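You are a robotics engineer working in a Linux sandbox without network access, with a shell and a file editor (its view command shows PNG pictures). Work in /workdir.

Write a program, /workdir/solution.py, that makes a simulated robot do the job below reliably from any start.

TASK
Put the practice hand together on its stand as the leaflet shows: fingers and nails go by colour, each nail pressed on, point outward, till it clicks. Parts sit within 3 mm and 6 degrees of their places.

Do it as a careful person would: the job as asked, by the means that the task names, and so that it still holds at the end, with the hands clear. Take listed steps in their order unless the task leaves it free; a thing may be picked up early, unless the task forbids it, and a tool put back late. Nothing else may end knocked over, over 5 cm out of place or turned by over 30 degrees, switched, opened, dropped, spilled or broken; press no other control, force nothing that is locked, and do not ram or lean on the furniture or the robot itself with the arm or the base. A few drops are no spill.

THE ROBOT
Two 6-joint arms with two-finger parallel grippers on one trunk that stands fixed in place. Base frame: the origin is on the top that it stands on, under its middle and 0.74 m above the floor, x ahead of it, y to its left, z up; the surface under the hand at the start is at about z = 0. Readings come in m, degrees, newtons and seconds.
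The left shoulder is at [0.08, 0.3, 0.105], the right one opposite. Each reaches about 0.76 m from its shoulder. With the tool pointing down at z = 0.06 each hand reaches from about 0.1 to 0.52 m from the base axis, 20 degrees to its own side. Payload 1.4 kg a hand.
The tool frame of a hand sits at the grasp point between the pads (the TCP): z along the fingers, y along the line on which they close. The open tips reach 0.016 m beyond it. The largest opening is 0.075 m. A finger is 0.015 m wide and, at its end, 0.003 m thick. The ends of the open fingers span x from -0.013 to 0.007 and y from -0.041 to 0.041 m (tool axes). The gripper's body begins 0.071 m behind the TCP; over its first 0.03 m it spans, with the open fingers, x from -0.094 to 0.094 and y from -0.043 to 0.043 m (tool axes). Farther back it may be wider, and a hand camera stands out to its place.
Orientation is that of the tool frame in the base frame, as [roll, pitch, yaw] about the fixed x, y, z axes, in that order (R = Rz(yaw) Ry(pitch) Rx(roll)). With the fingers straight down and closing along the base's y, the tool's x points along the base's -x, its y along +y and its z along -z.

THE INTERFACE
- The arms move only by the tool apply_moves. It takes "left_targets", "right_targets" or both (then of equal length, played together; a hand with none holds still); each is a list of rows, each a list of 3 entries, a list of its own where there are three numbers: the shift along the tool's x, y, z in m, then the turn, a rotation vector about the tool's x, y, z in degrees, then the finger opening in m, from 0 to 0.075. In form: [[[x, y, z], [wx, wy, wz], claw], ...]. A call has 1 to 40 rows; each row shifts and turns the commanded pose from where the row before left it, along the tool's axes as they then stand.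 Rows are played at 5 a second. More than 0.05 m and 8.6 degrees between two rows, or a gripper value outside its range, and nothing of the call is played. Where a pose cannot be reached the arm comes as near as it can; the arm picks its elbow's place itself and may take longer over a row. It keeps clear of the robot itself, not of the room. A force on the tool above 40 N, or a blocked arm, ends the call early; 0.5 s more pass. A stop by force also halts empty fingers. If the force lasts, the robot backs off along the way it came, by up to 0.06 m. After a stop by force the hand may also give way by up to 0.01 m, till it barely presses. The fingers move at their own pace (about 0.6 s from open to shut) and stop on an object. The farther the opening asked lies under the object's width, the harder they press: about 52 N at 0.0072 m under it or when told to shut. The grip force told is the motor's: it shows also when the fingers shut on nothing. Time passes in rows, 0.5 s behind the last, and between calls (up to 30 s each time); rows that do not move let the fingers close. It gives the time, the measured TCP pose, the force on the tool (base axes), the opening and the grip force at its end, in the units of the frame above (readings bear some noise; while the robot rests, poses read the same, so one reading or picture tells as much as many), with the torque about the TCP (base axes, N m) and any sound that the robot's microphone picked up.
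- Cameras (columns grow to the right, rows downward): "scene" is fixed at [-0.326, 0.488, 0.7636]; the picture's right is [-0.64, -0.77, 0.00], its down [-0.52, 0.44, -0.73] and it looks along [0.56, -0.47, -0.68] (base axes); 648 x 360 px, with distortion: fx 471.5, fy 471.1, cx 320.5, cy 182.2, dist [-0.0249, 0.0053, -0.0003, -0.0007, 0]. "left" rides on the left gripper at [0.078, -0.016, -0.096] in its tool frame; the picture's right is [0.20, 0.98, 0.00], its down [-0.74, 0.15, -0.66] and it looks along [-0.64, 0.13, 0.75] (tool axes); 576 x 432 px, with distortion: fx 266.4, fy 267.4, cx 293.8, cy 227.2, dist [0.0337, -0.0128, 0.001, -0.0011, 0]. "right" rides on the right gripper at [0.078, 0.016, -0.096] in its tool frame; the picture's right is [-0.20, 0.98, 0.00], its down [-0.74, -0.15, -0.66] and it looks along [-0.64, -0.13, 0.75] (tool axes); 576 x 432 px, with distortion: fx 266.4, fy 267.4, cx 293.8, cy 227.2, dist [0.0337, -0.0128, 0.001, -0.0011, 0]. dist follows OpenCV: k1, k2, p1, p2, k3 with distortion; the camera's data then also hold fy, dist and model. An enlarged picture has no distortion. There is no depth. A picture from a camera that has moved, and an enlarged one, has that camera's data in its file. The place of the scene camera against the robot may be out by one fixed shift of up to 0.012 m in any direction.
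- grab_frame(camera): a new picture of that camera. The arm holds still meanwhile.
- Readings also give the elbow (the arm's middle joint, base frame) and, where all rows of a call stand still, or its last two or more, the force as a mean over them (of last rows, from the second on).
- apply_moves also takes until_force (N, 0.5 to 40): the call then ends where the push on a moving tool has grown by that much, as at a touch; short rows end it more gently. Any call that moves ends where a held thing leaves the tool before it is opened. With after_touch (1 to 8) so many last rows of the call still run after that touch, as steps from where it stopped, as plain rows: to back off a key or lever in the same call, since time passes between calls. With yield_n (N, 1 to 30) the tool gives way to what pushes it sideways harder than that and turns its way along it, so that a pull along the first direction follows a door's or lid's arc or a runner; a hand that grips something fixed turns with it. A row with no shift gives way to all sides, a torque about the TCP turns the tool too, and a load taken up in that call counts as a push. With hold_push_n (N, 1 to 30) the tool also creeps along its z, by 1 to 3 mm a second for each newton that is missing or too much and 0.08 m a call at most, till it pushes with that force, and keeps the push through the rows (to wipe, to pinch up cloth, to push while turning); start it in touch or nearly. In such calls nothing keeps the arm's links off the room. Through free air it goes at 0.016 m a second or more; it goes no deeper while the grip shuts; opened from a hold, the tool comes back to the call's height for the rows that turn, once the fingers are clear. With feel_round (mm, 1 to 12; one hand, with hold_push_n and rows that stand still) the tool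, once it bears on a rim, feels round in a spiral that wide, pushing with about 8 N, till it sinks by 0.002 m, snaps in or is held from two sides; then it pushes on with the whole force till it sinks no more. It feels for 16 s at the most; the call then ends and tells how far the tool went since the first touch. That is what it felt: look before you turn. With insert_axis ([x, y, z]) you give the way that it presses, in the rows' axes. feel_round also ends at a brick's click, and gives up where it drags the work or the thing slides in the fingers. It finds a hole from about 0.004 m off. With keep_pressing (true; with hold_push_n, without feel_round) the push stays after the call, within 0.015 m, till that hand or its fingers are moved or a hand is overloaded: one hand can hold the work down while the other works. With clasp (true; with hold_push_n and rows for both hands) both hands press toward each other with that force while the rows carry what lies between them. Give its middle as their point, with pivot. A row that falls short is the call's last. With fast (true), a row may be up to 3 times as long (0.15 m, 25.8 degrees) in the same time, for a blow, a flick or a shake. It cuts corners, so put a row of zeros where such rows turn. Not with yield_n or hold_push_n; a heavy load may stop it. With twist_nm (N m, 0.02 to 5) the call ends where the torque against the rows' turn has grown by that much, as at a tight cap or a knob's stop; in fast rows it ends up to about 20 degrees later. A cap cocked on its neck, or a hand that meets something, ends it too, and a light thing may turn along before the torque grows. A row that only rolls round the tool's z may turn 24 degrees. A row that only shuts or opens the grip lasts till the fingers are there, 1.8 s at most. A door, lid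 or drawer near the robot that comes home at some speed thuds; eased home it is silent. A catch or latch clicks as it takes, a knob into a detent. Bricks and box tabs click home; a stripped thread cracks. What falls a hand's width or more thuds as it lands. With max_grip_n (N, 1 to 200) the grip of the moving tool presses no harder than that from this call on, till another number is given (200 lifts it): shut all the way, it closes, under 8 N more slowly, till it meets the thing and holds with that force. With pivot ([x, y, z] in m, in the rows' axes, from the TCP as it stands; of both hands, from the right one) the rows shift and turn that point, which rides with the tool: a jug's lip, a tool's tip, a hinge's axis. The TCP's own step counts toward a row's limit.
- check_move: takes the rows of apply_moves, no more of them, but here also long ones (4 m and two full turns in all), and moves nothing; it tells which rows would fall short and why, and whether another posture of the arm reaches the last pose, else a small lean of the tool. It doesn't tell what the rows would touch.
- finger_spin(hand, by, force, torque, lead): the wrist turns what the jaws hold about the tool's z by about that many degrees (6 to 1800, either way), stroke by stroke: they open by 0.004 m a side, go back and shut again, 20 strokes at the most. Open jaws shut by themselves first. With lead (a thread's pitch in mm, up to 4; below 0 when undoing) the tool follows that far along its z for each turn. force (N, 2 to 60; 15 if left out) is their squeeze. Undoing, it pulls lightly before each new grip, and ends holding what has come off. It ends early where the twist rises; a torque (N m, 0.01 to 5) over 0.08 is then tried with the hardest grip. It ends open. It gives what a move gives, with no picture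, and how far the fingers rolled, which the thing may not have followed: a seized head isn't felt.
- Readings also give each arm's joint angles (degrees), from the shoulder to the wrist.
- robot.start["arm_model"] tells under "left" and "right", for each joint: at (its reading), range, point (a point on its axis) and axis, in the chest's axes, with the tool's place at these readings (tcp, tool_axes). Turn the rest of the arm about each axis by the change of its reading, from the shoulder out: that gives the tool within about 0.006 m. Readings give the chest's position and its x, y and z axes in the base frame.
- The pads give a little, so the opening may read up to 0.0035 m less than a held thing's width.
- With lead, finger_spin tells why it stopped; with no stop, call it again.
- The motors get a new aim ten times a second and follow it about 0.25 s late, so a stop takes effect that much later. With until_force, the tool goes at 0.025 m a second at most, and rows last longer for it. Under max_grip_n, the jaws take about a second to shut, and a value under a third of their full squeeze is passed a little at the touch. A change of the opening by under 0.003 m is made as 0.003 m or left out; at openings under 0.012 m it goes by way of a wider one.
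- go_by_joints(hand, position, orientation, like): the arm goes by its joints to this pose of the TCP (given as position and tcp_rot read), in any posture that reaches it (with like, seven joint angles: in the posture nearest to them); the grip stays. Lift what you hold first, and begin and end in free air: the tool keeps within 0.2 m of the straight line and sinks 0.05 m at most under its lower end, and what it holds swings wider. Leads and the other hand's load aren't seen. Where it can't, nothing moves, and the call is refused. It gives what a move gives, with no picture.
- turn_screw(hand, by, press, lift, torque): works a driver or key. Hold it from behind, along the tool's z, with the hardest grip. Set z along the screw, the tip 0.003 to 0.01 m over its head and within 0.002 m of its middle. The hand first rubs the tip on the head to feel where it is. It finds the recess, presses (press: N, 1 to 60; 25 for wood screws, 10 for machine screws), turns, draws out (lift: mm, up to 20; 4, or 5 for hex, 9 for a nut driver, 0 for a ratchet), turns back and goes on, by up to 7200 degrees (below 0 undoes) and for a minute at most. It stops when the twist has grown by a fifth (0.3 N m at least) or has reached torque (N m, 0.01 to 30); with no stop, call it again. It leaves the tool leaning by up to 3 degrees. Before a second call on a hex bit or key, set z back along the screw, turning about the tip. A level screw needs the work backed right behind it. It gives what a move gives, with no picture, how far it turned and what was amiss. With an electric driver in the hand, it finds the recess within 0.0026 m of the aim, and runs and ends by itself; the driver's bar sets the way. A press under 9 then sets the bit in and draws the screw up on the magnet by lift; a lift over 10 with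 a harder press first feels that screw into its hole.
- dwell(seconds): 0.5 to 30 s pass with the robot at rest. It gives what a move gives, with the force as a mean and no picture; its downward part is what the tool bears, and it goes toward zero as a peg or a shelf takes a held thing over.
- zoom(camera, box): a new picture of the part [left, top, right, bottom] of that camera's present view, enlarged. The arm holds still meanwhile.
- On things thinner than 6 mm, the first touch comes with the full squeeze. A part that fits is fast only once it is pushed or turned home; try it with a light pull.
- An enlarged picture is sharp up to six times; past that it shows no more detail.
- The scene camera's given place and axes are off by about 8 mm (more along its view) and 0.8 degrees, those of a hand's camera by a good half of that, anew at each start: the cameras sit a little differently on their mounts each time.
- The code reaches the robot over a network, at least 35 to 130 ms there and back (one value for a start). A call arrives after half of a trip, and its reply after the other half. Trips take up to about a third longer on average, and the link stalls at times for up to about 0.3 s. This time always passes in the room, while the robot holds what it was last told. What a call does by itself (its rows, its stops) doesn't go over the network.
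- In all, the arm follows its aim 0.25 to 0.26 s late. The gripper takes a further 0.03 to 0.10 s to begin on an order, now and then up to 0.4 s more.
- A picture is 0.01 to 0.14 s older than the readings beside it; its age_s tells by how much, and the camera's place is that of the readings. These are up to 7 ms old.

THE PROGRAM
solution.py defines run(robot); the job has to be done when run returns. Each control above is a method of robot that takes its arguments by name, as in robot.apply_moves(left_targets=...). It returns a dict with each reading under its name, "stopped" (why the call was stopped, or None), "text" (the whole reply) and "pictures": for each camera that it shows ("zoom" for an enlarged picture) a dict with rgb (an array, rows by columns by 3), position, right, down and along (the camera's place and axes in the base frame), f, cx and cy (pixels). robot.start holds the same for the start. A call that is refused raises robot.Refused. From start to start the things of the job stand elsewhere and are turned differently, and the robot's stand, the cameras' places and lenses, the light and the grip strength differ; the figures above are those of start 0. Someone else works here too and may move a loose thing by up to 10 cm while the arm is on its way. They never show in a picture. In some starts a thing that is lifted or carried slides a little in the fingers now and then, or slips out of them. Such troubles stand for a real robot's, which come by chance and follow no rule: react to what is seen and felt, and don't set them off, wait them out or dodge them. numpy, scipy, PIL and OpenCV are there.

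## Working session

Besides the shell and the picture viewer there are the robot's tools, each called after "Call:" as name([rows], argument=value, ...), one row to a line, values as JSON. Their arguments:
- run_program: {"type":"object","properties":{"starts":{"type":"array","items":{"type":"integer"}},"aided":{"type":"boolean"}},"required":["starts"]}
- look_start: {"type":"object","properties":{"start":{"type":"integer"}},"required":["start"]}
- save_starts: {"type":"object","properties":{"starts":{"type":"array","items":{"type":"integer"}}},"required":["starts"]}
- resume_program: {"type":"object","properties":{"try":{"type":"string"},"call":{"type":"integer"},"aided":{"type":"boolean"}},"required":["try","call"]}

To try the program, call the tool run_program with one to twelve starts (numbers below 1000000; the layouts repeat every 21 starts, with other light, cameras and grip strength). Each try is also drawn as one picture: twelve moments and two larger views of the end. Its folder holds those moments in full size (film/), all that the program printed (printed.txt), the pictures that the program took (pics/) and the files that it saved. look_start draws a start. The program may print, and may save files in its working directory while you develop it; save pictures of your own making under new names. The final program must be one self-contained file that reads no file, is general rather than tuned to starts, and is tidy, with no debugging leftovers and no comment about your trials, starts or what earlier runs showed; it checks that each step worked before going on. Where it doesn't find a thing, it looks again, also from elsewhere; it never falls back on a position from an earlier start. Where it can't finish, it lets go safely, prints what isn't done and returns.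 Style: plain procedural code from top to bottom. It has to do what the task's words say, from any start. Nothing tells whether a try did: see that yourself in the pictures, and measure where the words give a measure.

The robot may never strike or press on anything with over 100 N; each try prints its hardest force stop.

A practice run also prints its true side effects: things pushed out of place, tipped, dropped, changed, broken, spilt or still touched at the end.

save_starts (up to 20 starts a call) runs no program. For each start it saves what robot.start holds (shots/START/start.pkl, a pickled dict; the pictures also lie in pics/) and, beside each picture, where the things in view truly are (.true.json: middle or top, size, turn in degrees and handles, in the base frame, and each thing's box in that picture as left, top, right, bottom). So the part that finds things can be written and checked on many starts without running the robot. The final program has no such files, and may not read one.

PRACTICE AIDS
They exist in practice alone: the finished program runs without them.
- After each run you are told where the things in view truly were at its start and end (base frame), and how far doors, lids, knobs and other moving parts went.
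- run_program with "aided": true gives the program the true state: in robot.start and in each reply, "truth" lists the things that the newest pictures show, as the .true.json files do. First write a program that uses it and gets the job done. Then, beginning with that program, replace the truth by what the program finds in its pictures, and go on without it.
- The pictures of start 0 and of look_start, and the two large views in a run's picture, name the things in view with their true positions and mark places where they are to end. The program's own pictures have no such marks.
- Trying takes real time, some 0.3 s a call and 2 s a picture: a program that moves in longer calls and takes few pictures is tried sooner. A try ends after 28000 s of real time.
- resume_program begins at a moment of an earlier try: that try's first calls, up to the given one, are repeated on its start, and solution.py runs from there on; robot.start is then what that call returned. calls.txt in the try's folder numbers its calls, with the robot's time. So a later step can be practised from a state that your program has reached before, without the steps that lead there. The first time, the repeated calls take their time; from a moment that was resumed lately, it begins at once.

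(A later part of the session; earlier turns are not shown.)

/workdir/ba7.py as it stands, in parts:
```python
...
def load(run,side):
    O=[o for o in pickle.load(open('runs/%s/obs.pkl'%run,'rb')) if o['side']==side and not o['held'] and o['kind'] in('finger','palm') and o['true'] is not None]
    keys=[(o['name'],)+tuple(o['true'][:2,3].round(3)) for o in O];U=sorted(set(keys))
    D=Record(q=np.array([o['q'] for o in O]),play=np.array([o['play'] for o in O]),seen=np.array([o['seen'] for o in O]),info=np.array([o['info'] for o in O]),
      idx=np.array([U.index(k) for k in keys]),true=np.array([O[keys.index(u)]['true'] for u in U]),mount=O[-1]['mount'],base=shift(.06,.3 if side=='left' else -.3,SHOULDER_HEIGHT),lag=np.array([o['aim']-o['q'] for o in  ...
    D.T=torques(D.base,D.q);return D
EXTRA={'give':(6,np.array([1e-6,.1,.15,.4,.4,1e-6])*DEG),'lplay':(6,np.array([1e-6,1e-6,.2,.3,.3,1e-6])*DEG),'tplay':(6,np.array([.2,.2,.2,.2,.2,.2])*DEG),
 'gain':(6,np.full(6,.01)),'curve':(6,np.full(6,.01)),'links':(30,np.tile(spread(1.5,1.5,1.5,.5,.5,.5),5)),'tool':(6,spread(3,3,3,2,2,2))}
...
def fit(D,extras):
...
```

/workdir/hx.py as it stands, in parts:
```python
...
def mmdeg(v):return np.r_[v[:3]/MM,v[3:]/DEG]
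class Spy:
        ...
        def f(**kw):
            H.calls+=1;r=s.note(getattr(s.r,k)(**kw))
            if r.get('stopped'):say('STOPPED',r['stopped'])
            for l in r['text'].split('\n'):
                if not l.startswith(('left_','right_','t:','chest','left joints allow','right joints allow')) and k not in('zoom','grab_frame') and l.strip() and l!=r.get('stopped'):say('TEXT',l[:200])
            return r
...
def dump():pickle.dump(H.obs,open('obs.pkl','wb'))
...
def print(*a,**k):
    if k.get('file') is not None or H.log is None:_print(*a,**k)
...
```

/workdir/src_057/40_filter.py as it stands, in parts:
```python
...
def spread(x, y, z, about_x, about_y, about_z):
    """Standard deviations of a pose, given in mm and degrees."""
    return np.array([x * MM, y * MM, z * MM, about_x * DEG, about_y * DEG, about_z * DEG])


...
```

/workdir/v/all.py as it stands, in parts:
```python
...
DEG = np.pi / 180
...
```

View /workdir/v/a.png

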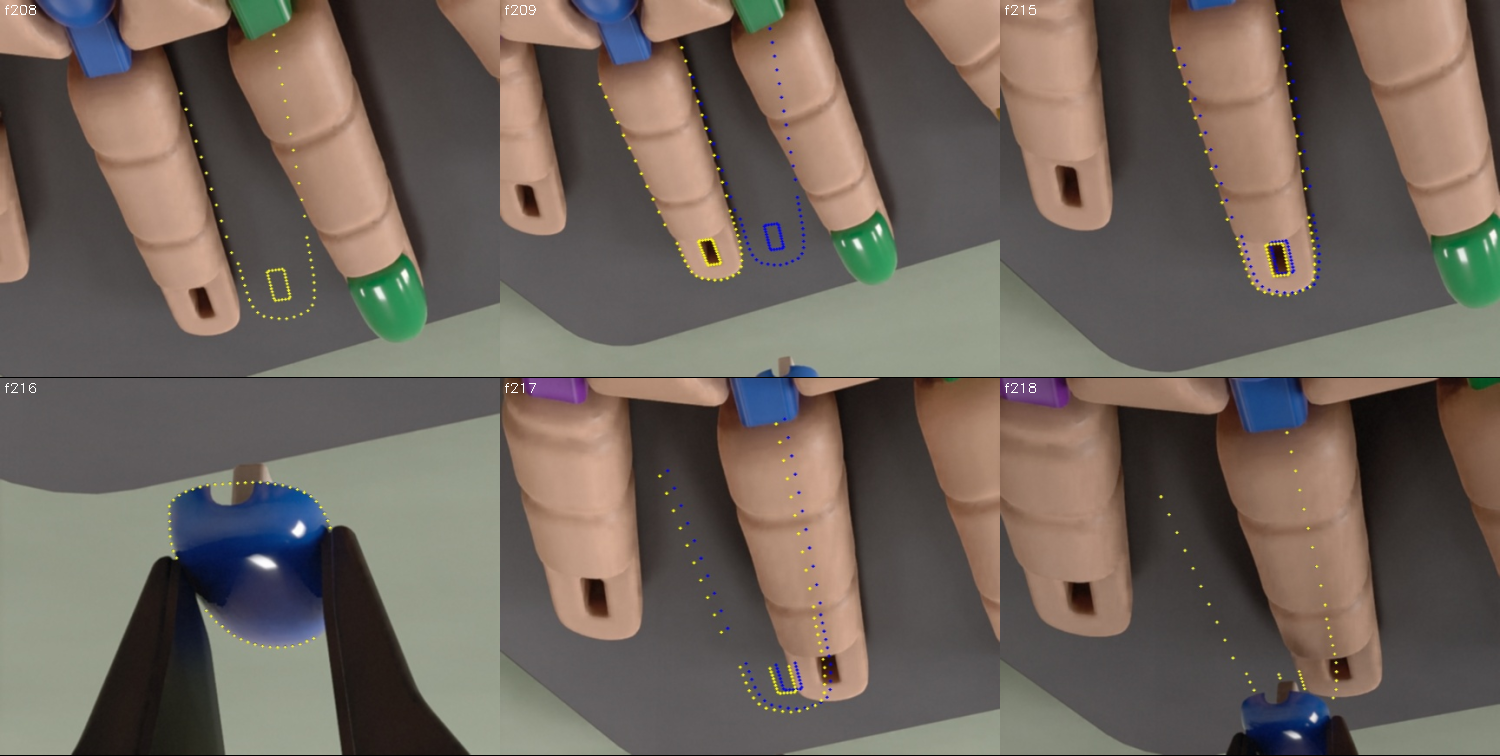

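```bash
cd /workdir && cat ba7.py; cat > q16.py <<'EOF'
import sys,pickle;sys.path.insert(0,'/workdir')
from hx import *
import builtins;print=builtins.print
O=pickle.load(open('runs/%s/obs.pkl'%sys.argv[1],'rb'))
for o in O:
    if int(sys.argv[2])<=o['t']<=int(sys.argv[3]) and not o['held']:print(o['n'],int(o['t']),o['side'],o['name'],o['q']/DEG,(o['aim']-o['q'])/DEG,o['ways'])
EOF
python3 q16.py 057_start1036 1270 1420
```

```text
from hx import *
import builtins;pr=builtins.print
from scipy.optimize import least_squares
def torques(base,q):
    shoulder, elbow, wrist, neck, tool = links(base, q)
    places = [pose[..., :3, 3] for pose in (shoulder, elbow, wrist, neck)]
    middles = [(places[0] + places[1]) / 2, (places[1] + places[2]) / 2, 0.2 * places[2] + 0.8 * places[3],
               places[3] + 0.01 * tool[..., :3, Z], places[3] + 0.08 * tool[..., :3, Z]]
    axes = [shoulder[..., :3, Y]] * 3 + [-neck[..., :3, Z]]
    T = np.zeros(np.shape(q))
    for joint, (place, axis) in enumerate(zip(places, axes)):
        lever = sum(mass * (middle - place) for mass, middle in zip(MASSES[joint:], middles[joint:]))
        T[..., joint + 1] = (np.cross(lever, (0, 0, -9.81)) * axis).sum(-1)
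    return T
def load(run,side):
    O=[o for o in pickle.load(open('runs/%s/obs.pkl'%run,'rb')) if o['side']==side and not o['held'] and o['kind'] in('finger','palm') and o['true'] is not None]
    keys=[(o['name'],)+tuple(o['true'][:2,3].round(3)) for o in O];U=sorted(set(keys))
    D=Record(q=np.array([o['q'] for o in O]),play=np.array([o['play'] for o in O]),seen=np.array([o['seen'] for o in O]),info=np.array([o['info'] for o in O]),
      idx=np.array([U.index(k) for k in keys]),true=np.array([O[keys.index(u)]['true'] for u in U]),mount=O[-1]['mount'],base=shift(.06,.3 if side=='left' else -.3,SHOULDER_HEIGHT),lag=np.array([o['aim']-o['q'] for o in O]),t=np.array([o['t'] for o in O]))
    D.T=torques(D.base,D.q);return D
EXTRA={'give':(6,np.array([1e-6,.1,.15,.4,.4,1e-6])*DEG),'lplay':(6,np.array([1e-6,1e-6,.2,.3,.3,1e-6])*DEG),'tplay':(6,np.array([.2,.2,.2,.2,.2,.2])*DEG),
 'gain':(6,np.full(6,.01)),'curve':(6,np.full(6,.01)),'links':(30,np.tile(spread(1.5,1.5,1.5,.5,.5,.5),5)),'tool':(6,spread(3,3,3,2,2,2))}
def model(D,P,dq=0):
    e=P['bias']+(GIVE+P.get('give',0))*D.T+(LOADED_PLAY+P.get('lplay',0))*np.tanh(D.T/.05)+(TRAILING_PLAY+P.get('tplay',0))*D.play+P.get('gain',0)*(D.q-D.q.mean(0))+P.get('curve',0)*(D.q-D.q.mean(0))**2+dq
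    q=(D.q+e).T;N=nudged(np.eye(4),P.get('links',np.zeros(30)).reshape(5,6))
    T=nudged(D.base,P['foot'])@spin(Z,q[0])@N[0]@shift(SHOULDER_OUT)@spin(Y,q[1])@N[1]@shift(z=UPPER_ARM)@spin(Y,q[2]-np.pi/2)@N[2]@shift(FOREARM[0],0,FOREARM[1])@spin(Y,q[3])@N[3]@shift(WRIST)@spin(Z,-q[4])@N[4]@spin(X,q[5])@FLANGE
    cam=T@nudged(np.eye(4),P.get('tool',np.zeros(6)))@nudged(D.mount,P['mount'])
    return inverse(cam)@nudged(D.true,P['obj'].reshape(-1,6))[D.idx]
def fit(D,extras):
    S={'bias':BIAS_SPREAD,'foot':FOOTING_SPREAD+1e-6,'mount':spread(.5,.5,.7,.2,.2,.2),'obj':np.tile(spread(1.5,1.5,.3,.3,.5,1),len(D.true))};S.update({k:EXTRA[k][1] for k in extras})
    sig=np.concatenate(list(S.values()));cut=np.cumsum([len(v) for v in S.values()])[:-1]
    un=lambda x:dict(zip(S,np.split(x*sig,cut)))
    P=un(np.zeros(len(sig)));E0=model(D,P);J=np.stack([step_between(E0,model(D,P,1e-6*np.eye(6)[j]))/1e-6 for j in range(6)],-1)
    C=(J*SLACK_SPREAD**2)@J.swapaxes(1,2)+np.linalg.inv(D.info+1e-3*np.eye(6));W=np.linalg.inv(np.linalg.cholesky(C))
    res=lambda x:np.einsum('nij,nj->ni',W,step_between(model(D,un(x)),D.seen))
    r=least_squares(lambda x:np.r_[res(x).ravel(),x],np.zeros(len(sig)),loss='soft_l1',f_scale=2,max_nfev=30)
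    P=un(r.x);d=step_between(model(D,P),D.seen)
    dq=np.einsum('j,nij,ni->nj',SLACK_SPREAD**2,J,np.linalg.solve(C,d[...,None])[...,0])
    return Record(P=P,chi=length(res(r.x)),lat=length(d[:,:2])*1000,dq=dq,d=d)
if __name__=='__main__':
  for s in sys.argv[1:]:
    for side in('left','right'):
        D=load('053_start'+s,side);o='%s %s n%d '%(s,side[0],len(D.q))
        for ex in([],['give'],['lplay'],['tplay'],['gain'],['gain','curve'],['links'],['tool'],['give','lplay','tplay']):
            f=fit(D,ex);o+=' %s %.1f/%.1f'%('+'.join(ex),np.sqrt(np.mean(f.chi**2)),np.sqrt(np.mean(f.lat**2)))
        pr(o);pr('     bias',(f.P['bias']/DEG).round(1),*[k+str(((f.P[k]+b)/DEG).round(2).tolist()) for k,b in(('give',GIVE),('lplay',LOADED_PLAY),('tplay',TRAILING_PLAY))])
203 1273 left green nail [-37.9  54.1  39.2  78.7  -7.7  50.8] [-0.2 -1.   1.3 -0.5 -0.2  0.1] [ 0.7  0.6 -0.7  0.3 -0.7 -0.3]
204 1283 left blue nail [-48.7  23.1  84.4  65.4  28.1  81.8] [-0.2 -1.1  0.7 -0.3  0.2  0.1] [ 1.   0.7 -0.4 -1.   1.   1. ]
205 1299 right blue nail [ 67.6  12.1 101.1  54.5  -1.8 -50.4] [ 0.3  0.6  0.8 -1.   0.4 -0.5] [ 1.   0.2  1.  -0.5 -1.  -0.8]
206 1300 right blue nail [ 68.2  13.1 106.1  48.7  -1.8 -50.1] [ 0.3  0.6  0.6 -1.   0.5  0.1] [ 1.   0.3  1.  -0.7 -0.9  0.8]
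209 1310 right blue finger [ 33.1  55.3  31.   66.8 -21.1 -41.6] [ 0.   0.2  0.8 -0.8 -0.2  0.5] [-0.9  0.5 -0.5  0.9 -1.   0.1]
211 1325 right blue nail [ 52.3  33.3  76.9  57.   -5.2 -23.6] [ 0.   0.1  0.1 -0.5  0.1  0.1] [-0.1 -1.  -0.5  1.   0.  -0.5]
212 1327 right blue nail [ 55.5  35.8  68.7  65.7   1.8 -23.1] [ 0.3  0.9 -0.8  0.4  0.6  0.4] [ 1.   1.  -1.   1.   1.   0.1]
213 1328 right blue nail [ 55.8  36.1  73.4  60.7   2.1 -22.5] [ 0.2  0.6  0.2 -0.5  0.4  0.1] [ 1.   0.6  1.  -0.7  1.   1. ]
215 1338 right blue finger [ 33.6  55.8  31.1  62.1 -16.  -40. ] [-0.  -0.   0.5 -0.7 -0.3 -0.2] [-0.8  0.5 -0.3  1.  -1.  -1. ]
219 1385 right blue nail [ 33.7  48.1  49.5  50.8 -15.9 -40.6] [ 0.2 -0.4  0.5 -0.7  0.   0.1] [-0.9  0.  -0.1  1.  -0.5 -1. ]
221 1387 right blue nail [ 33.8  54.1  32.4  63.5 -15.1 -40.5] [ 0.4 -0.   1.  -0.6  0.6  0.4] [ 0.1  0.  -0.3  1.   1.   0.1]
222 1388 right blue nail [ 33.5  52.8  40.4  56.3 -15.2 -40.7] [-0.1 -2.3  2.  -1.7 -0.2 -0.1] [-0.8 -1.   1.  -0.8  0.4 -1. ]
225 1416 left blue nail [-20.6  52.4  43.2  63.6  28.9  84.5] [ 0.1 -1.1  0.9 -0.2  0.2  0.6] [ 1. -1.  1. -1.  1.  1.]
226 1416 left stand [-20.6  52.4  43.3  63.6  28.9  84.5] [ 0.1 -1.1  0.9 -0.2  0.2  0.6] [ 1. -1.  1. -1.  1.  1.]
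```

```bash
cd /workdir && cat src/70_room.py; cat > q17.py <<'EOF'
from ba7 import *
import ba7
run,side=sys.argv[1:3];tmax=float(sys.argv[3])
O=pickle.load(open('runs/%s/obs.pkl'%run,'rb'));pickle.dump([o for o in O if o['t']<tmax],open('runs/%s/o2.pkl'%run,'wb'))
src=open('ba7.py').read().split('if __name__')[0].replace("obs.pkl","o2.pkl");exec(src)
D=load(run,side);f=fit(D,[])
pr((f.P['bias']/DEG).round(1),mmdeg(f.P['foot']))
for k in range(len(D.q)):
    if f.chi[k]>4 or D.q[k,2]<45*DEG:pr(int(D.t[k]),(D.q[k]/DEG).round(0),'chi %.0f'%f.chi[k],mmdeg(f.d[k]),(f.dq[k]/DEG).round(1),D.T[k,3:5].round(2).tolist())
EOF
python3 q17.py 057_start1036 right 1900
```

```text
# ---------------------------------------------------------------- room to move

MAP_CORNER = np.array([-0.3, -0.9])
MAP_SIZE = np.array([1.3, 1.7])
FINE, COARSE = 2 * MM, 10 * MM
TRAVEL_GAP = 0.018
UNKNOWN_HEIGHT = 0.27
WALL_HEIGHT = 0.8


def cells_of(points, cell):
    """The map cells under points, as a pair of index arrays."""
    index = ((points[..., :2] - MAP_CORNER) / cell).astype(np.int32)
    return tuple(np.clip(index[..., axis], 0, round(MAP_SIZE[axis] / cell) - 1) for axis in (X, Y))


def map_points(cell):
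    """The middles of all map cells, on the table."""
    xs, ys = (MAP_CORNER[axis] + (np.arange(round(MAP_SIZE[axis] / cell)) + 0.5) * cell for axis in (X, Y))
    return np.stack(np.broadcast_arrays(xs[:, None], ys, 0.0), -1)


def disc(radius):
    """Squared distances from the middle, in cells, and which of them lie within a radius."""
    steps = np.arange(-int(radius), int(radius) + 1)
    squares = steps[:, None] ** 2 + steps ** 2
    return squares, (squares <= radius ** 2).astype(np.uint8)


def height_map(job, ignored):
    """How high the known things stand over each fine cell."""
    points = map_points(FINE)
    heights = np.zeros(points.shape[:2], np.float32)
    for body in job.bodies:
        if body.shape is None or body.pose is None or body.hand or any(body is other for other in ignored):
            continue
        for faces, corners in zip(body.shape.solids, body.shape.parts):
            rows, columns = cells_of(carry(body.pose, corners), FINE)
            patch = np.s_[rows.min():rows.max() + 1, columns.min():columns.max() + 1]
            planes = faces @ inverse(body.pose)
            levels = -(points[patch] @ planes[:, :3].T + planes[:, 3]) / (planes[:, Z] + 1e-9)
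            top, bottom = levels[..., planes[:, Z] > -1e-9].min(-1), levels[..., planes[:, Z] <= -1e-9].max(-1)
            heights[patch] = np.maximum(heights[patch], np.where(top >= bottom, top, 0))
    return heights


def survey_room(job, ignored=()):
    """Height maps that the jaws, the gripper's body and the middles of the links have to stay above.

    The wary ones keep more distance from tall things.
    """
    unseen = np.select([job.walled, job.known], [WALL_HEIGHT, 0], UNKNOWN_HEIGHT).astype(np.float32)
    heights = np.maximum(height_map(job, ignored), unseen)
    step = round(COARSE / FINE)
    squares, reach = disc(LINK_RADIUS / COARSE)
    bulge = np.sqrt(np.maximum(LINK_RADIUS ** 2 - squares * COARSE ** 2, 0))
    jaws = cv2.dilate(heights, disc(1)[1])
    room = Record(heights=heights, jaws=np.where(jaws > 0, jaws, -3 * MM), body=[], links=[])
    for level in (heights, np.maximum(heights, cv2.dilate(heights * (heights > 0.04), disc(0.02 / FINE)[1]))):
        room.body.append(cv2.dilate(level, disc(4)[1]) + 3 * MM)
        coarse = level.reshape(len(level) // step, step, -1, step).max((1, 3))
        room.links.append(grey_dilation(coarse, footprint=reach, structure=bulge))
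    return room


def arm_balls(arm, q):
    """Middles of balls that cover an arm at read joint angles, and its tool's pose.

    Of the balls, the first three lie next to the shoulder and the last three cover the gripper.
    """
    shoulder, elbow, _, neck, tool = true_links(arm, q)
    balls = [carry(shoulder, [(0, 0, z) for z in np.linspace(0, UPPER_ARM, 7)]),
             carry(elbow, [(x, 0, FOREARM[1]) for x in np.linspace(0.03, FOREARM[0], 5)]),
             carry(neck, [(-0.03, 0, 0.03), (0, 0, 0.045), (0, 0, 0), (0.04, 0, 0)]),
             carry(tool, [(-0.06, 0, -0.08), (0.07, 0, -0.095), (-0.02, 0, -0.045)])]
    return np.concatenate(balls, -2), tool


def clearance(room, arm, q, opening, cargo=None, wide=False):
    """How far an arm at read joint angles (n x 6) stays from things and itself: plainly, and warily (2 x n).

    Cargo is points in the tool frame. With wide, the jaws keep as far away as the gripper's body.
    """
    balls, tool = arm_balls(arm, q)
    jaws = jaw_points(opening) if cargo is None else np.vstack([jaw_points(opening), cargo])
    tests = [(balls[:, 3:-3], room.links, COARSE), (carry(tool, GRIPPER_POINTS), room.body, FINE),
             (carry(tool, jaws), room.body if wide else [room.jaws] * 2, FINE)]
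    tests = [(points[..., Z], maps, cells_of(points, cell)) for points, maps, cell in tests]
    gaps = np.min([[(levels - heights[cells]).min(-1) for heights in maps] for levels, maps, cells in tests], 0)
    from_upper_arm = length(balls[:, -3:, None] - balls[:, None, :5]).min((1, 2)) - 1.8 * LINK_RADIUS
    from_other_shoulder = length((balls - arm.foot * (1, -1, 1))[..., :2]).min(-1) - 2.7 * LINK_RADIUS
    return np.minimum(gaps, np.minimum(from_upper_arm, from_other_shoulder))


def other_arm(job, arm):
    return next(each for each in job.arms if each is not arm)


def gap_to_arm(arm, q, balls):
    """How far an arm at read joint angles (n x 6) stays from the balls of another."""
    return length(arm_balls(arm, q)[0][:, :, None] - balls[..., None, :, :]).min((1, 2)) - 2.6 * LINK_RADIUS


def travel_gaps(job, room, arm, q):
    """How far an arm at read joint angles (n x 6) stays from things and from the other arm (2 x n)."""
    other = other_arm(job, arm)
    apart = gap_to_arm(arm, q, arm_balls(other, other.q)[0])
    cargo = None if arm.load is None else carry(arm.load.pose, arm.load.shape.points)
    return np.minimum(apart, clearance(room, arm, q, max(arm.opening, arm.grip), cargo, True))


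def plan_travel(job, arm, goal):
    """Read joint angles to sweep through, so as to reach a goal without touching anything; or None."""
    room, ends = survey_room(job), np.array([arm.q, goal])
    end_tips, end_gaps = links(arm.base, ends)[-1][:, :3, 3], travel_gaps(job, room, arm, ends)

    def open_way(start, end):
        """The gap may shrink toward the two ends of the whole way, as far as it is small there."""
        q = np.linspace(start, end, int(np.abs(end - start).max() / (1.5 * DEG)) + 3)
        away = length(links(arm.base, q)[-1][:, None, :3, 3] - end_tips)
        gaps = np.array([np.where(away < 0.08, end_gaps[0], np.maximum(end_gaps[0], 0)),
                         np.where((away < 0.08) & (end_gaps[1] < end_gaps[0]), -1, end_gaps[1])])
        needed = np.minimum((gaps + 0.15 * away).min(-1) - 2 * MM, TRAVEL_GAP)
        return bool((travel_gaps(job, room, arm, q) > needed).all())

    say('END GAP', arm.side, end_gaps[0] * 1000) if end_gaps[0].min() < -0.004 else None
    if open_way(*ends):
        return [goal]
    count = 2000
    swings, postures = job.random.choice([0, 0, 0.25, 0.5, 0.75, 1, 1], (2, count, 1))
    stops = arm.q + np.hstack([swings] + 5 * [postures]) * (goal - arm.q)
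    stops += job.random.uniform(0, 1, (count, 1)) ** 3 * (0, 1, 1, 1, 0, 0) * (PERCH - stops)
    stops += job.random.normal(0, 12 * DEG, (count, 6)) * job.random.uniform(0, 1.5, (count, 1))
    stops = stops[(joint_room(stops) > 0) & (travel_gaps(job, room, arm, stops)[0] > TRAVEL_GAP)]
    trees = [[[end]] for end in ends]
    for stop in stops[np.argsort(effort(stops - arm.q) + effort(stops - goal))[:700]]:
        joins = []
        for tree in trees:
            nearest = sorted(tree[1:], key=lambda way: effort(way[-1] - stop))[:2]
            joins.append(next((way for way in tree[:1] + nearest if open_way(way[-1], stop)), None))
            tree += [joins[-1] + [stop]] if joins[-1] else []
        if all(joins):
            return joins[0][1:] + [stop] + joins[1][::-1]
    return None


def effort(turns):
    return length(turns * (1, 1.5, 1, 0.6, 0.5, 0.3))


def pass_through(job, arm, stops):
    if arm.adrift:
        renew_aim(job, arm)
    follow(job, arm, np.vstack([sweep(arm, start, end) for start, end in zip([arm.q] + stops, stops)]))


def travel(job, arm, goal):
    """Go to read joint angles through free air."""
    stops = plan_travel(job, arm, goal)
    if stops is None:
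        raise Setback(f"the {arm.side} arm finds no free way")
    pass_through(job, arm, stops)


def parking(job, arm):
    """Drawn up, and turned a little outward from the other arm's work unless a wall may stand there."""
    outward = PERCH + (np.sign(arm.foot[Y]) * 25 * DEG, 0, 0, 0, 0, 0)
    free = job.leaflet.pose is not None and (inverse(job.leaflet.pose) @ links(arm.base, outward)[-1])[Y, 3] < -0.05
    return outward if free else PERCH


def park(job, arm):
    if arm.load is None and np.abs(arm.q - parking(job, arm)).max() > 3 * DEG:
        travel(job, arm, parking(job, arm))


def take_vantage(job, arm, points, distance, used=(), steepness=50 * DEG):
    """Go to where an arm's camera sees points from about a distance and from none of the used directions."""
    count, middle, room = 5000, points.mean(0), survey_room(job)
    turns, tilts, leans, across, up, away = job.random.uniform(
        (-np.pi, -1.2, -1.1, -0.4, -0.6, 0.8), (np.pi, 0.6, 1.1, 0.4, -0.25, 1.6), (count, 6)).T
    axes = spin(Z, turns) @ DOWN @ spin(Y, tilts) @ spin(X, leans)
    sights = unit(np.c_[across, up, np.ones(count)]) * (away * distance)[:, None]
    tools = shift(*(middle - carry(axes @ arm.camera.pose, sights[:, None])[:, 0]).T) @ axes
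    q = readings_for(arm, tools)
    usable = joint_room(q) > 0
    usable[usable] = travel_gaps(job, room, arm, q[usable])[1] > 0.03
    q, away, eyes = q[usable], away[usable], (tools[usable] @ arm.camera.pose)[:, :3, 3]
    directions = unit(eyes - middle)
    costs = 0.3 * effort(q - arm.q) + 2 * np.abs(away - 1) + 2 * np.abs(np.arcsin(directions[:, Z]) - steepness)
    costs += sum(3 * np.exp(-(length(directions - direction) / 0.6) ** 2) for direction in used)
    for k in np.argsort(costs)[:30]:
        stops = in_sight(job, eyes[k], middle + [(0, 0, 0.03)], [arm.jaws]).all() and plan_travel(job, arm, q[k])
        if stops:
            pass_through(job, arm, stops)
            return directions[k]
    return NoneTraceback (most recent call last):
  File "/workdir/q17.py", line 6, in <module>
    D=load(run,side);f=fit(D,[])
  File "<string>", line 16, in load
FileNotFoundError: [Errno 2] No such file or directory: 'runs/<function run at 0x7f6d05da3060>/o2.pkl'
```

```bash
cd /workdir && sed -i 's/^run,side=sys.argv\[1:3\]/RUN,side=sys.argv[1:3]/; s/%run,/%RUN,/g; s/load(run,side)/load(RUN,side)/' q17.py && python3 q17.py 057_start1036 right 1900; python3 q17.py 057_start1036 left 1900; grep -a "END GAP" runs/057_start1036/log.txt | head -20 | tr '\n' ' '; ls runs/057_start1036/film | head -20
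```

```text
[ 0.5  0.5 -0.   5.   2.4  0.2] [19.1  3.9 -6.2  0.3 -1.1 -0. ]
30 [ 23.  21.  61.  83. -19.  10.] chi 5 [ 2.9 -5.6 -1.6 -0.2  0.5 -0.1] [-0.1 -0.1 -0.1 -0.2  0.3  0.2] [0.33, 0.14]
149 [ 18.  35.  86.   2.   0. 112.] chi 7 [-5.8  0.9 -1.8  0.  -0.1 -0.3] [-0.2 -0.1 -0.2 -0.4  0.2  0. ] [1.15, -0.0]
165 [ 20.  57.  53.  10. -30. -78.] chi 4 [-1.6 -2.   0.7 -0.2 -0.1 -0. ] [ 0.1 -0.   0.   0.1 -0.1  0.3] [1.12, 0.11]
427 [ 17.  38.  67.  73.   2. 107.] chi 9 [-6.4 -1.9 -0.2  1.4 -0.5 -1.6] [-0.3 -0.  -0.1 -0.5  0.3  0.7] [0.05, -0.02]
454 [30. 43. 55. 83.  2. 59.] chi 4 [-0.8 -2.  -1.6 -0.5  0.  -0.3] [-0.1 -0.1 -0.1 -0.2  0.1  0.1] [-0.02, -0.01]
459 [29. 44. 58. 79.  1. 59.] chi 5 [-1.  -2.  -2.4 -0.4 -0.2 -0.4] [-0.2 -0.1 -0.1 -0.1  0.1  0.1] [-0.03, -0.01]
487 [ 61.  36.  65.  65.  -7. -27.] chi 4 [ 2.8 -0.8 -0.6  0.8  0.5  1.1] [-0.1 -0.  -0.1 -0.2  0.2 -0.3] [0.31, 0.05]
498 [ 41.  49.  43.  79. -10. -69.] chi 3 [-0.4 -0.5 -3.1  1.6  0.3  0.4] [ 0.2 -0.  -0.  -0.1 -0.2  0.1] [0.21, 0.08]
523 [ 40.  47.  50.  74. -11. -70.] chi 10 [-2.   0.  -5.  -0.5 -1.2  1.9] [ 0.3  0.   0.1  0.5 -0.2 -0.3] [0.2, 0.08]
542 [ 41.  52.  39.  72.  -3. -53.] chi 6 [-3.8  0.2 -1.8  0.6  0.4  0.3] [ 0.2  0.   0.   0.2 -0.3  0.5] [0.42, 0.02]
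730 [ 29.  52.  39.  61. -15. -25.] chi 8 [-3.8  2.4  2.7 -0.3 -0.1 -0.1] [ 0.2  0.1  0.2  0.5 -0.1  0.5] [0.64, 0.1]
732 [ 28.  52.  42.  56. -15. -26.] chi 7 [-2.1  2.9  2.   0.1  0.  -0.1] [ 0.1  0.1  0.2  0.5 -0.   0.2] [0.66, 0.1]
735 [ 28.  53.  42.  57. -15. -26.] chi 7 [-1.9  2.5  2.6 -0.1  0.  -0. ] [ 0.1  0.1  0.2  0.5 -0.   0.2] [0.64, 0.1]
753 [ 28.  50.  48.  54. -14. -25.] chi 4 [ 2.2 -0.7 -3.9 -1.   0.4 -0.3] [-0.2 -0.  -0.  -0.1  0.2 -0.2] [0.66, 0.09]
755 [ 28.  53.  35.  62. -15. -26.] chi 4 [-1.6  2.4 -1.4 -0.4 -0.2 -0.5] [ 0.1  0.1  0.1  0.2 -0.1  0.1] [0.66, 0.1]
756 [ 28.  53.  42.  56. -15. -25.] chi 2 [-1.3  0.8 -1.8 -0.3 -0.2 -0.5] [ 0.1  0.   0.   0.1 -0.1  0.1] [0.65, 0.1]
972 [ 37.  47.  46.  76. -29. -75.] chi 11 [-5.1  1.2 -5.  -0.1 -1.   0.2] [ 0.3  0.   0.1  0.6 -0.4  0.5] [0.25, 0.21]
975 [ 36.  45.  54.  69. -30. -75.] chi 6 [-2.5  0.7 -2.7 -0.7 -0.5  0.2] [ 0.1  0.   0.1  0.4 -0.1  0.2] [0.26, 0.21]
1057 [ 36.  43.  58.  67. -31. -76.] chi 4 [ 0.6  0.4  0.8 -0.6  1.  -0.3] [-0.1  0.  -0.  -0.2  0.2 -0. ] [0.27, 0.22]
1059 [ 35.  42.  64.  62. -33. -77.] chi 5 [ 1.9  1.1  0.9  0.5  0.3 -0.7] [-0.1  0.  -0.  -0.3  0.1 -0.1] [0.27, 0.23]
1310 [ 33.  55.  31.  67. -21. -42.] chi 5 [-2.   3.2 -6.6 -0.4  0.2 -0.5] [ 0.1  0.   0.1  0.2 -0.1  0.3] [0.6, 0.14]
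1338 [ 34.  56.  31.  62. -16. -40.] chi 5 [-2.8  2.3 -4.2 -0.7 -0.3 -0.4] [ 0.2  0.   0.1  0.2 -0.2  0.2] [0.69, 0.1]
1587 [23. 36. 58. 68. -2. 45.] chi 14 [ -7.6  -4.8 -11.5  -0.4   0.6  -0.8] [-0.4 -0.1 -0.3 -0.8  0.4  0.9] [0.4, 0.01]
[ 0.3  0.1 -0.2 -1.7  1.  -1. ] [-8.3  2.  -0.6  0.  -0.6 -0. ]
280 [-11.  61.  29.  60.  30.  40.] chi 1 [ 0.5  0.5 -0.4 -0.3 -0.2  0.1] [-0.  0.  0.  0. -0. -0.] [0.65, -0.19]
281 [-11.  62.  33.  55.  30.  40.] chi 1 [-0.5  0.   0.2  0.  -0.2 -0.1] [ 0.  0. -0. -0. -0. -0.] [0.66, -0.18]
297 [-10.  60.  33.  56.  31.  39.] chi 1 [ 0.1  0.2  0.4 -0.1  0.   0. ] [-0.  0.  0.  0. -0.  0.] [0.67, -0.19]
298 [-11.  57.  43.  48.  31.  40.] chi 1 [ 0.4 -0.4 -0.1  0.1  0.2 -0.1] [-0.  -0.  -0.  -0.   0.   0.1] [0.68, -0.19]
1125 [-38.  48.  45.  79.   3.  30.] chi 2 [ 0.7 -1.1 -0.1  1.9  0.4 -0.4] [-0.  0.  0.  0.  0.  0.] [0.2, -0.03]
1212 [-35.  54.  33.  83.   2.  54.] chi 2 [ 1.1 -1.5 -0.5  1.6 -0.1 -0.6] [-0.1  0.   0.   0.   0.1 -0. ] [0.23, -0.02]
1804 [-24.  59.  27.  85.   4. -99.] chi 4 [ 0.5  2.9 -6.5  0.1  1.6  0.9] [-0.1  0.  -0.  -0.2  0.1 -0.1] [0.21, -0.03]
1806 [ -25.   55.   38.   78.    3. -100.] chi 2 [-0.6 -0.5 -2.8 -1.8 -1.2 -0.5] [ 0.   0.   0.   0.1 -0.   0.1] [0.2, -0.02]
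1814 [-24.  57.  39.  77.   5. -99.] chi 2 [  5.8 -26.2 -23.2   1.9  -0.5  -0.6] [-0.   0.   0.   0.1  0.   0.1] [0.17, -0.04]
[437] END GAP right [ 61.1 -19.9] [1311] END GAP right [ 39.6 -14.9] [1615] END GAP left [-6.9 44.3] [1680] END GAP left [-172.2   77.2] [2605] END GAP right [13.9 -7.2] 00_0s.png
01_80s.png
02_240s.png
03_494s.png
04_845s.png
05_1283s.png
06_1777s.png
07_2697s.png
08_3147s.png
09_3676s.png
10_4515s.png
11_5032s.png
```

```bash
cd /workdir && cat > q18.py <<'EOF'
exec(open('ba7.py').read().split('if __name__')[0].replace("if o['side']==side and","if o['side']==side and o['t']<1900 and"))
for s in sys.argv[1:]:
  for side in('left','right'):
    D=load('057_start'+s,side);o='%s %s n%d '%(s,side[0],len(D.q))
    for ex in([],['give'],['lplay'],['tplay'],['gain'],['gain','curve'],['links'],['tool']):
        f=fit(D,ex);o+=' %s %.1f/%.1f'%('+'.join(ex),np.sqrt(np.mean(np.minimum(f.chi,12)**2)),np.sqrt(np.mean(np.minimum(f.lat,10)**2)))
        if not ex:b=f
        if not ex and np.sqrt(np.mean(f.chi**2))<2.2:break
    pr(o,(b.P['bias']/DEG).round(1),mmdeg(b.P['foot'])[:3],flush=True)
EOF
(timeout 550 python3 q18.py 1036 1030 1031 1033 1034 1035 > v/o1.txt &  timeout 550 python3 q18.py 1038 1040 1041 1042 1043 1049 > v/o2.txt; wait); cat v/o1.txt v/o2.txt
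```

```text
1036 l n60   1.5/3.2 [ 0.3  0.1 -0.2 -1.7  1.  -1. ] [-8.3  2.  -0.6]
1036 r n88   3.7/2.9 give 3.7/2.9 lplay 3.7/2.9 tplay 3.6/2.8 gain 3.7/2.9 gain+curve 3.2/2.5 links 3.2/2.7 tool 3.7/2.9 [ 0.5  0.5 -0.   5.   2.4  0.2] [19.1  3.9 -6.2]
1030 l n45   2.1/3.9 [-0.6  0.1 -0.1 -2.5 -2.1  0.3] [-10.4  -2.3   0.2]
1030 r n95   1.5/1.2 [-0.3  0.   0.2  1.1 -1.  -1.8] [ 5.5  0.2 -1.3]
1031 l n78   1.7/2.6 [ 0.   0.3  0.6  1.  -0.3 -0.6] [ 7.1 -0.4 -1.6]
1031 r n106   1.9/2.1 [-0.   0.2 -0.1  1.1 -0.3  1.3] [ 4.2 -1.6 -1.9]
1033 l n105   3.3/2.5 give 3.3/2.5 lplay 3.3/2.5 tplay 3.3/2.5 gain 3.3/2.5 gain+curve 3.3/2.5 links 3.3/2.5 tool 3.3/2.5 [ 0.2 -0.  -0.4 -1.5  0.7 -2. ] [-8.   2.  -1.8]
1033 r n107   4.1/4.3 give 4.1/4.3 lplay 4.1/4.3 tplay 4.1/4.3 gain 4.1/4.3 gain+curve 4.1/4.3 links 4.1/4.3 tool 4.1/4.3 [ 0.1 -0.3  0.4  1.4 -0.3  3.6] [ 8.  -3.4 -2. ]
1034 l n97   1.5/1.7 [ 0.2 -0.2  0.  -0.6  0.6  1.1] [-2.1 -0.5 -0.4]
1034 r n42   1.3/3.1 [ 0.1  0.2  0.8  1.2 -0.3  0.9] [ 8.  -2.4 -0.9]
1035 l n64   4.3/3.2 give 4.3/3.2 lplay 4.3/3.2 tplay 4.3/3.2 gain 4.3/3.1 gain+curve 4.3/2.9 links 4.3/3.1 tool 4.3/3.2 [-0.5 -0.3  0.4 -3.  -1.3  0.5] [-10.8  -0.7  -1.1]
1035 r n132   4.8/4.1 give 4.8/4.1 lplay 4.8/4.1 tplay 4.8/4.1 gain 4.8/4.1 gain+curve 4.8/4.1 links 4.8/4.1 tool 4.8/4.1 [ 0.4  0.5  0.   0.9  1.3 -2.2] [ 4.2  1.9 -1.6]
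1038 l n78   2.6/2.4 give 2.7/2.5 lplay 2.6/2.4 tplay 2.6/2.4 gain 2.7/2.4 gain+curve 2.9/2.6 links 2.7/2.5 tool 2.6/2.4 [-0.4 -0.3  0.5 -0.2 -1.7 -2.6] [ 1.3 -1.3 -3.6]
1038 r n40   4.4/4.2 give 4.4/4.2 lplay 4.4/4.2 tplay 4.4/4.2 gain 4.5/4.2 gain+curve 4.5/4.2 links 4.5/4.2 tool 4.4/4.2 [ 0.4  0.3  0.6 -0.1  2.  -0.3] [0.9 4.1 1.2]
1040 l n85   1.9/2.6 [ 0.4  0.   0.3 -0.3  1.4 -3. ] [ 0.3  3.1 -0.6]
1040 r n43   1.7/3.1 [ 0.3  0.6  0.3  1.1  0.2 -4.2] [ 6.1  1.4 -1.9]
1041 l n23   1.5/4.0 [ 0.5 -0.1  0.3 -0.   1.6 -4.6] [-0.4  4.7 -0.7]
1041 r n100   2.3/1.6 give 2.3/1.6 lplay 2.3/1.6 tplay 2.3/1.6 gain 2.3/1.6 gain+curve 2.3/1.6 links 2.3/1.7 tool 2.3/1.6 [-0.3  0.3  0.3  1.4 -0.2 -0.6] [ 7.9  1.1 -2.4]
1042 l n11   1.4/3.9 [-0.4  0.3 -0.3 -0.3 -1.9  5.2] [-0.7 -3.2  0.7]
1042 r n122   1.6/2.2 [-0.5  0.   0.3  1.1 -2.   1.4] [ 5.5 -3.8 -4.1]
1043 l n79   2.1/1.8 give 2.1/1.8 lplay 2.1/1.8 tplay 2.1/1.8 gain 2.0/1.8 gain+curve 2.0/1.7 links 2.0/1.7 tool 2.1/1.8 [-0.1 -0.2 -0.  -3.1 -0.3  0.7] [-12.9  -1.    0.2]
1043 r n81   1.3/2.5 [ 0.   0.2  0.6  0.3 -0.   2.2] [ 4.2 -1.3 -0.9]
1049 l n46   1.4/2.6 [ 0.1 -0.1  1.  -1.6 -0.1 -1.4] [-3.3  0.5  1.4]
1049 r n55   1.3/1.8 [-0.2  0.2  0.2 -2.5 -0.2  4.2] [-10.   -1.9   0. ]
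```

```bash
cd /workdir && cat > q19.py <<'EOF'
exec(open('ba7.py').read().split('if __name__')[0].replace("if o['side']==side and","if o['side']==side and o['t']<TM and"))
for a in sys.argv[1:]:
    s,side,TM=a.split(',');TM=float(TM)
    D=load('057_start'+s,side);pr(s,side,len(D.q))
    def show(n,f,extra=''):pr('  ',n,'%.2f/%.1f'%(np.sqrt(np.mean(np.minimum(f.chi,12)**2)),np.sqrt(np.mean(np.minimum(f.lat,10)**2))),(f.P['bias']/DEG).round(1),mmdeg(f.P['foot']),extra,flush=True)
    show('none',fit(D,[]))
    for k in range(5):
        sg=np.full((5,6),1e-7);sg[k]=spread(20,20,20,2,2,2);EXTRA['links']=(30,sg.ravel());f=fit(D,['links']);show('link%d'%k,f,mmdeg(f.P['links'].reshape(5,6)[k]))
    EXTRA['gain']=(6,np.full(6,.05));f=fit(D,['gain']);show('gain',f,(100*f.P['gain']))
    EXTRA['curve']=(6,np.full(6,.05));f=fit(D,['gain','curve']);show('curve',f,str(100*f.P['gain'])+str(100*f.P['curve']))
EOF
(timeout 550 python3 q19.py 1036,right,1400 1049,right,2000 > v/o1.txt &  timeout 550 python3 q19.py 1043,left,2000 1030,left,2000 > v/o2.txt; wait); cat v/o1.txt v/o2.txt
```

```text
1036 right 83
   none 3.43/2.9 [ 0.5  0.5 -0.1  5.   2.4  0.1] [18.4  4.3 -6.8  0.4 -1.1  0. ] 
   link0 3.39/2.7 [ 0.1  0.  -0.7  5.2  2.1  0.2] [20.6  8.9 -0.2 -0.1 -0.8  0. ] [-7.2 -2.4 -9.  -0.1  0.3  0.5]
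   link1 3.13/2.8 [ 1.2  0.  -0.   5.5  1.4  0.1] [17.2  5.1 -9.3  0.7 -1.3  0. ] [ 3.3 -4.1 -1.3 -0.5  0.1 -1.3]
   link2 3.34/2.7 [0.9 0.2 0.3 3.1 2.4 0.1] [20.   7.5 -9.4  0.  -0.9  0. ] [-6.1 -2.6  7.6  0.3  1.4 -0.2]
   link3 3.11/2.7 [ 0.9  0.4 -1.2  3.5  0.9  0.2] [ 17.8   5.1 -15.4  -0.   -0.9   0. ] [-7.9 -3.1 -2.1  0.1  2.  -1.2]
   link4 3.34/2.8 [ 0.5  0.4 -0.5  5.2  1.   0.1] [19.   5.5 -7.7  0.2 -1.1  0. ] [ 0.6 -0.6 -3.4  0.  -0.2 -1.3]
   gain 3.31/2.8 [ 0.6  0.3 -1.   5.5  2.3  0.2] [ 17.5   2.5 -11.3  -0.   -0.8  -0. ] [-1.  -1.  -0.9 -1.4  0.9 -0. ]
   curve 2.86/2.5 [ 0.8  0.6 -0.3  4.7  2.3  0.1] [17.6  2.2 -6.9  0.2 -1.   0. ] [-0.7 -1.5 -2.4 -1.4  0.6 -0.1][-1.   0.8  2.  -1.7  0.1  0.1]
1049 right 55
   none 1.30/1.8 [-0.2  0.2  0.2 -2.5 -0.2  4.2] [-10.   -1.9   0.   -0.2  -1.1   0. ] 
   link0 1.30/1.8 [-0.   0.   0.2 -2.5 -0.1  4.2] [-9.8 -1.9  0.  -0.2 -1.1 -0. ] [-0.5  0.5 -0.   0.1  0.2 -0.2]
   link1 1.31/1.8 [-0.2  0.1  0.1 -2.5 -0.2  4.2] [-9.9 -1.8  0.4 -0.2 -1.  -0. ] [-0.7  0.1 -0.4 -0.1  0.3 -0. ]
   link2 1.30/1.8 [-0.2  0.2 -0.1 -1.5 -0.4  4.2] [-9.8 -1.9  0.1 -0.2 -1.  -0. ] [ 1.1  0.8 -4.8 -0.2 -0.7 -0.1]
   link3 1.29/1.8 [-0.1  0.3  0.2 -1.6 -0.1  4.1] [-9.8 -1.8  0.2 -0.2 -1.1 -0. ] [ 0.3 -0.8 -0.4  0.3 -1.   0.1]
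   link4 1.30/1.8 [-0.2  0.3  0.1 -2.3 -0.1  2.6] [-9.9 -1.9 -0.2 -0.2 -1.1  0. ] [ 0.6 -0.2 -0.2  1.6 -0.1  0.1]
   gain 1.29/1.8 [-0.2  0.1  0.3 -2.6 -0.2  4.3] [-10.   -1.9  -0.   -0.3  -1.   -0. ] [-0.1  0.  -0.   0.2  0.1 -0.1]
   curve 1.26/1.8 [-0.2  0.2  0.2 -2.5 -0.2  4.4] [-9.9 -1.9 -0.1 -0.3 -1.  -0. ] [-0.2 -0.2 -0.2 -0.2  0.1 -0.1][-0.1 -0.4  0.3 -1.6 -0.1 -0.1]
1043 left 79
   none 2.08/1.8 [-0.1 -0.2 -0.  -3.1 -0.3  0.7] [-12.9  -1.    0.2  -0.3  -0.4  -0. ] 
   link0 2.07/1.8 [-0.  -0.  -0.  -3.1 -0.5  0.8] [-12.5  -0.9   0.   -0.3  -0.3  -0. ] [-0.3 -1.   0.2 -0.2 -0.2 -0. ]
   link1 2.04/1.7 [ 0.1 -0.  -0.  -3.2 -0.3  0.8] [-13.4  -0.6  -1.   -0.3  -0.3   0. ] [-0.4 -0.7  1.5  0.1 -0.2 -0.1]
   link2 2.06/1.8 [ 0.  -0.3 -0.2 -2.  -0.2  0.8] [-11.9  -1.3  -0.4  -0.3  -0.3  -0. ] [ 0.1 -0.9 -5.3  0.1 -1.  -0. ]
   link3 2.04/1.8 [-0.1 -0.2  0.2 -2.  -0.2  0.7] [-13.   -0.   -0.3  -0.3  -0.3   0. ] [-2.3 -0.8  1.  -0.  -1.3  0.2]
   link4 2.07/1.8 [-0.1 -0.2 -0.1 -2.9 -0.1  0.4] [-13.2  -0.7   0.5  -0.3  -0.4   0. ] [ 0.9  0.1  0.6  0.3 -0.2  0.2]
   gain 2.04/1.8 [-0.1 -0.7  0.2 -3.2 -0.3  0.7] [-12.5  -1.2  -1.2  -0.2  -0.2   0. ] [-0.   0.5  0.1  0.2  0.5 -0. ]
   curve 2.02/1.7 [-0.  -0.5 -0.  -3.1 -0.3  0.7] [-12.8  -0.9  -1.1  -0.2  -0.2  -0. ] [-0.1  0.3  0.1 -0.3  0.6  0. ][-0.1  0.3  0.1 -0.7  0.2 -0. ]
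1030 left 45
   none 2.05/3.9 [-0.6  0.1 -0.1 -2.5 -2.1  0.3] [-10.4  -2.3   0.2   0.   -0.5  -0. ] 
   link0 2.05/3.9 [-0.1  0.  -0.  -2.5 -2.1  0.3] [-11.   -1.7   0.   -0.   -0.6   0. ] [ 1.1  0.1  0.8  0.   0.2 -0.5]
   link1 1.91/3.9 [-0.4 -0.  -0.  -2.5 -2.3  0.1] [-10.9  -1.   -0.9   0.1  -0.5  -0. ] [ 0.8 -0.9  1.5 -0.1 -0.  -0.3]
   link2 1.92/3.8 [-0.3  0.1 -0.2 -1.6 -1.9  0.1] [-10.   -1.9  -0.7   0.   -0.5  -0. ] [ 0.6 -1.7 -3.5  0.4 -0.8 -0.3]
   link3 2.02/3.9 [-0.5  0.3 -0.3 -1.4 -1.   0.2] [-10.7  -1.6   1.6  -0.1  -0.6  -0. ] [ 2.1 -2.7  0.6  0.2 -0.9  1.2]
   link4 2.02/3.9 [-0.6  0.2 -0.1 -2.5 -0.9  0.2] [-11.1  -1.7   0.8   0.1  -0.6   0. ] [0.5 0.9 1.3 0.1 0.1 1.1]
   gain 1.96/3.9 [-0.6 -0.1  0.3 -2.8 -2.1  0.3] [-10.   -2.9   0.8   0.1  -0.5  -0. ] [0.3 0.4 0.2 0.9 0.2 0.2]
   curve 1.92/3.9 [-0.5  0.1  0.4 -2.9 -2.1  0.3] [-10.5  -2.6   1.4   0.   -0.6  -0. ] [0.2 0.3 0.2 0.9 0.1 0.2][-0.3  0.5 -0.3 -0.1  0.1 -0. ]
```

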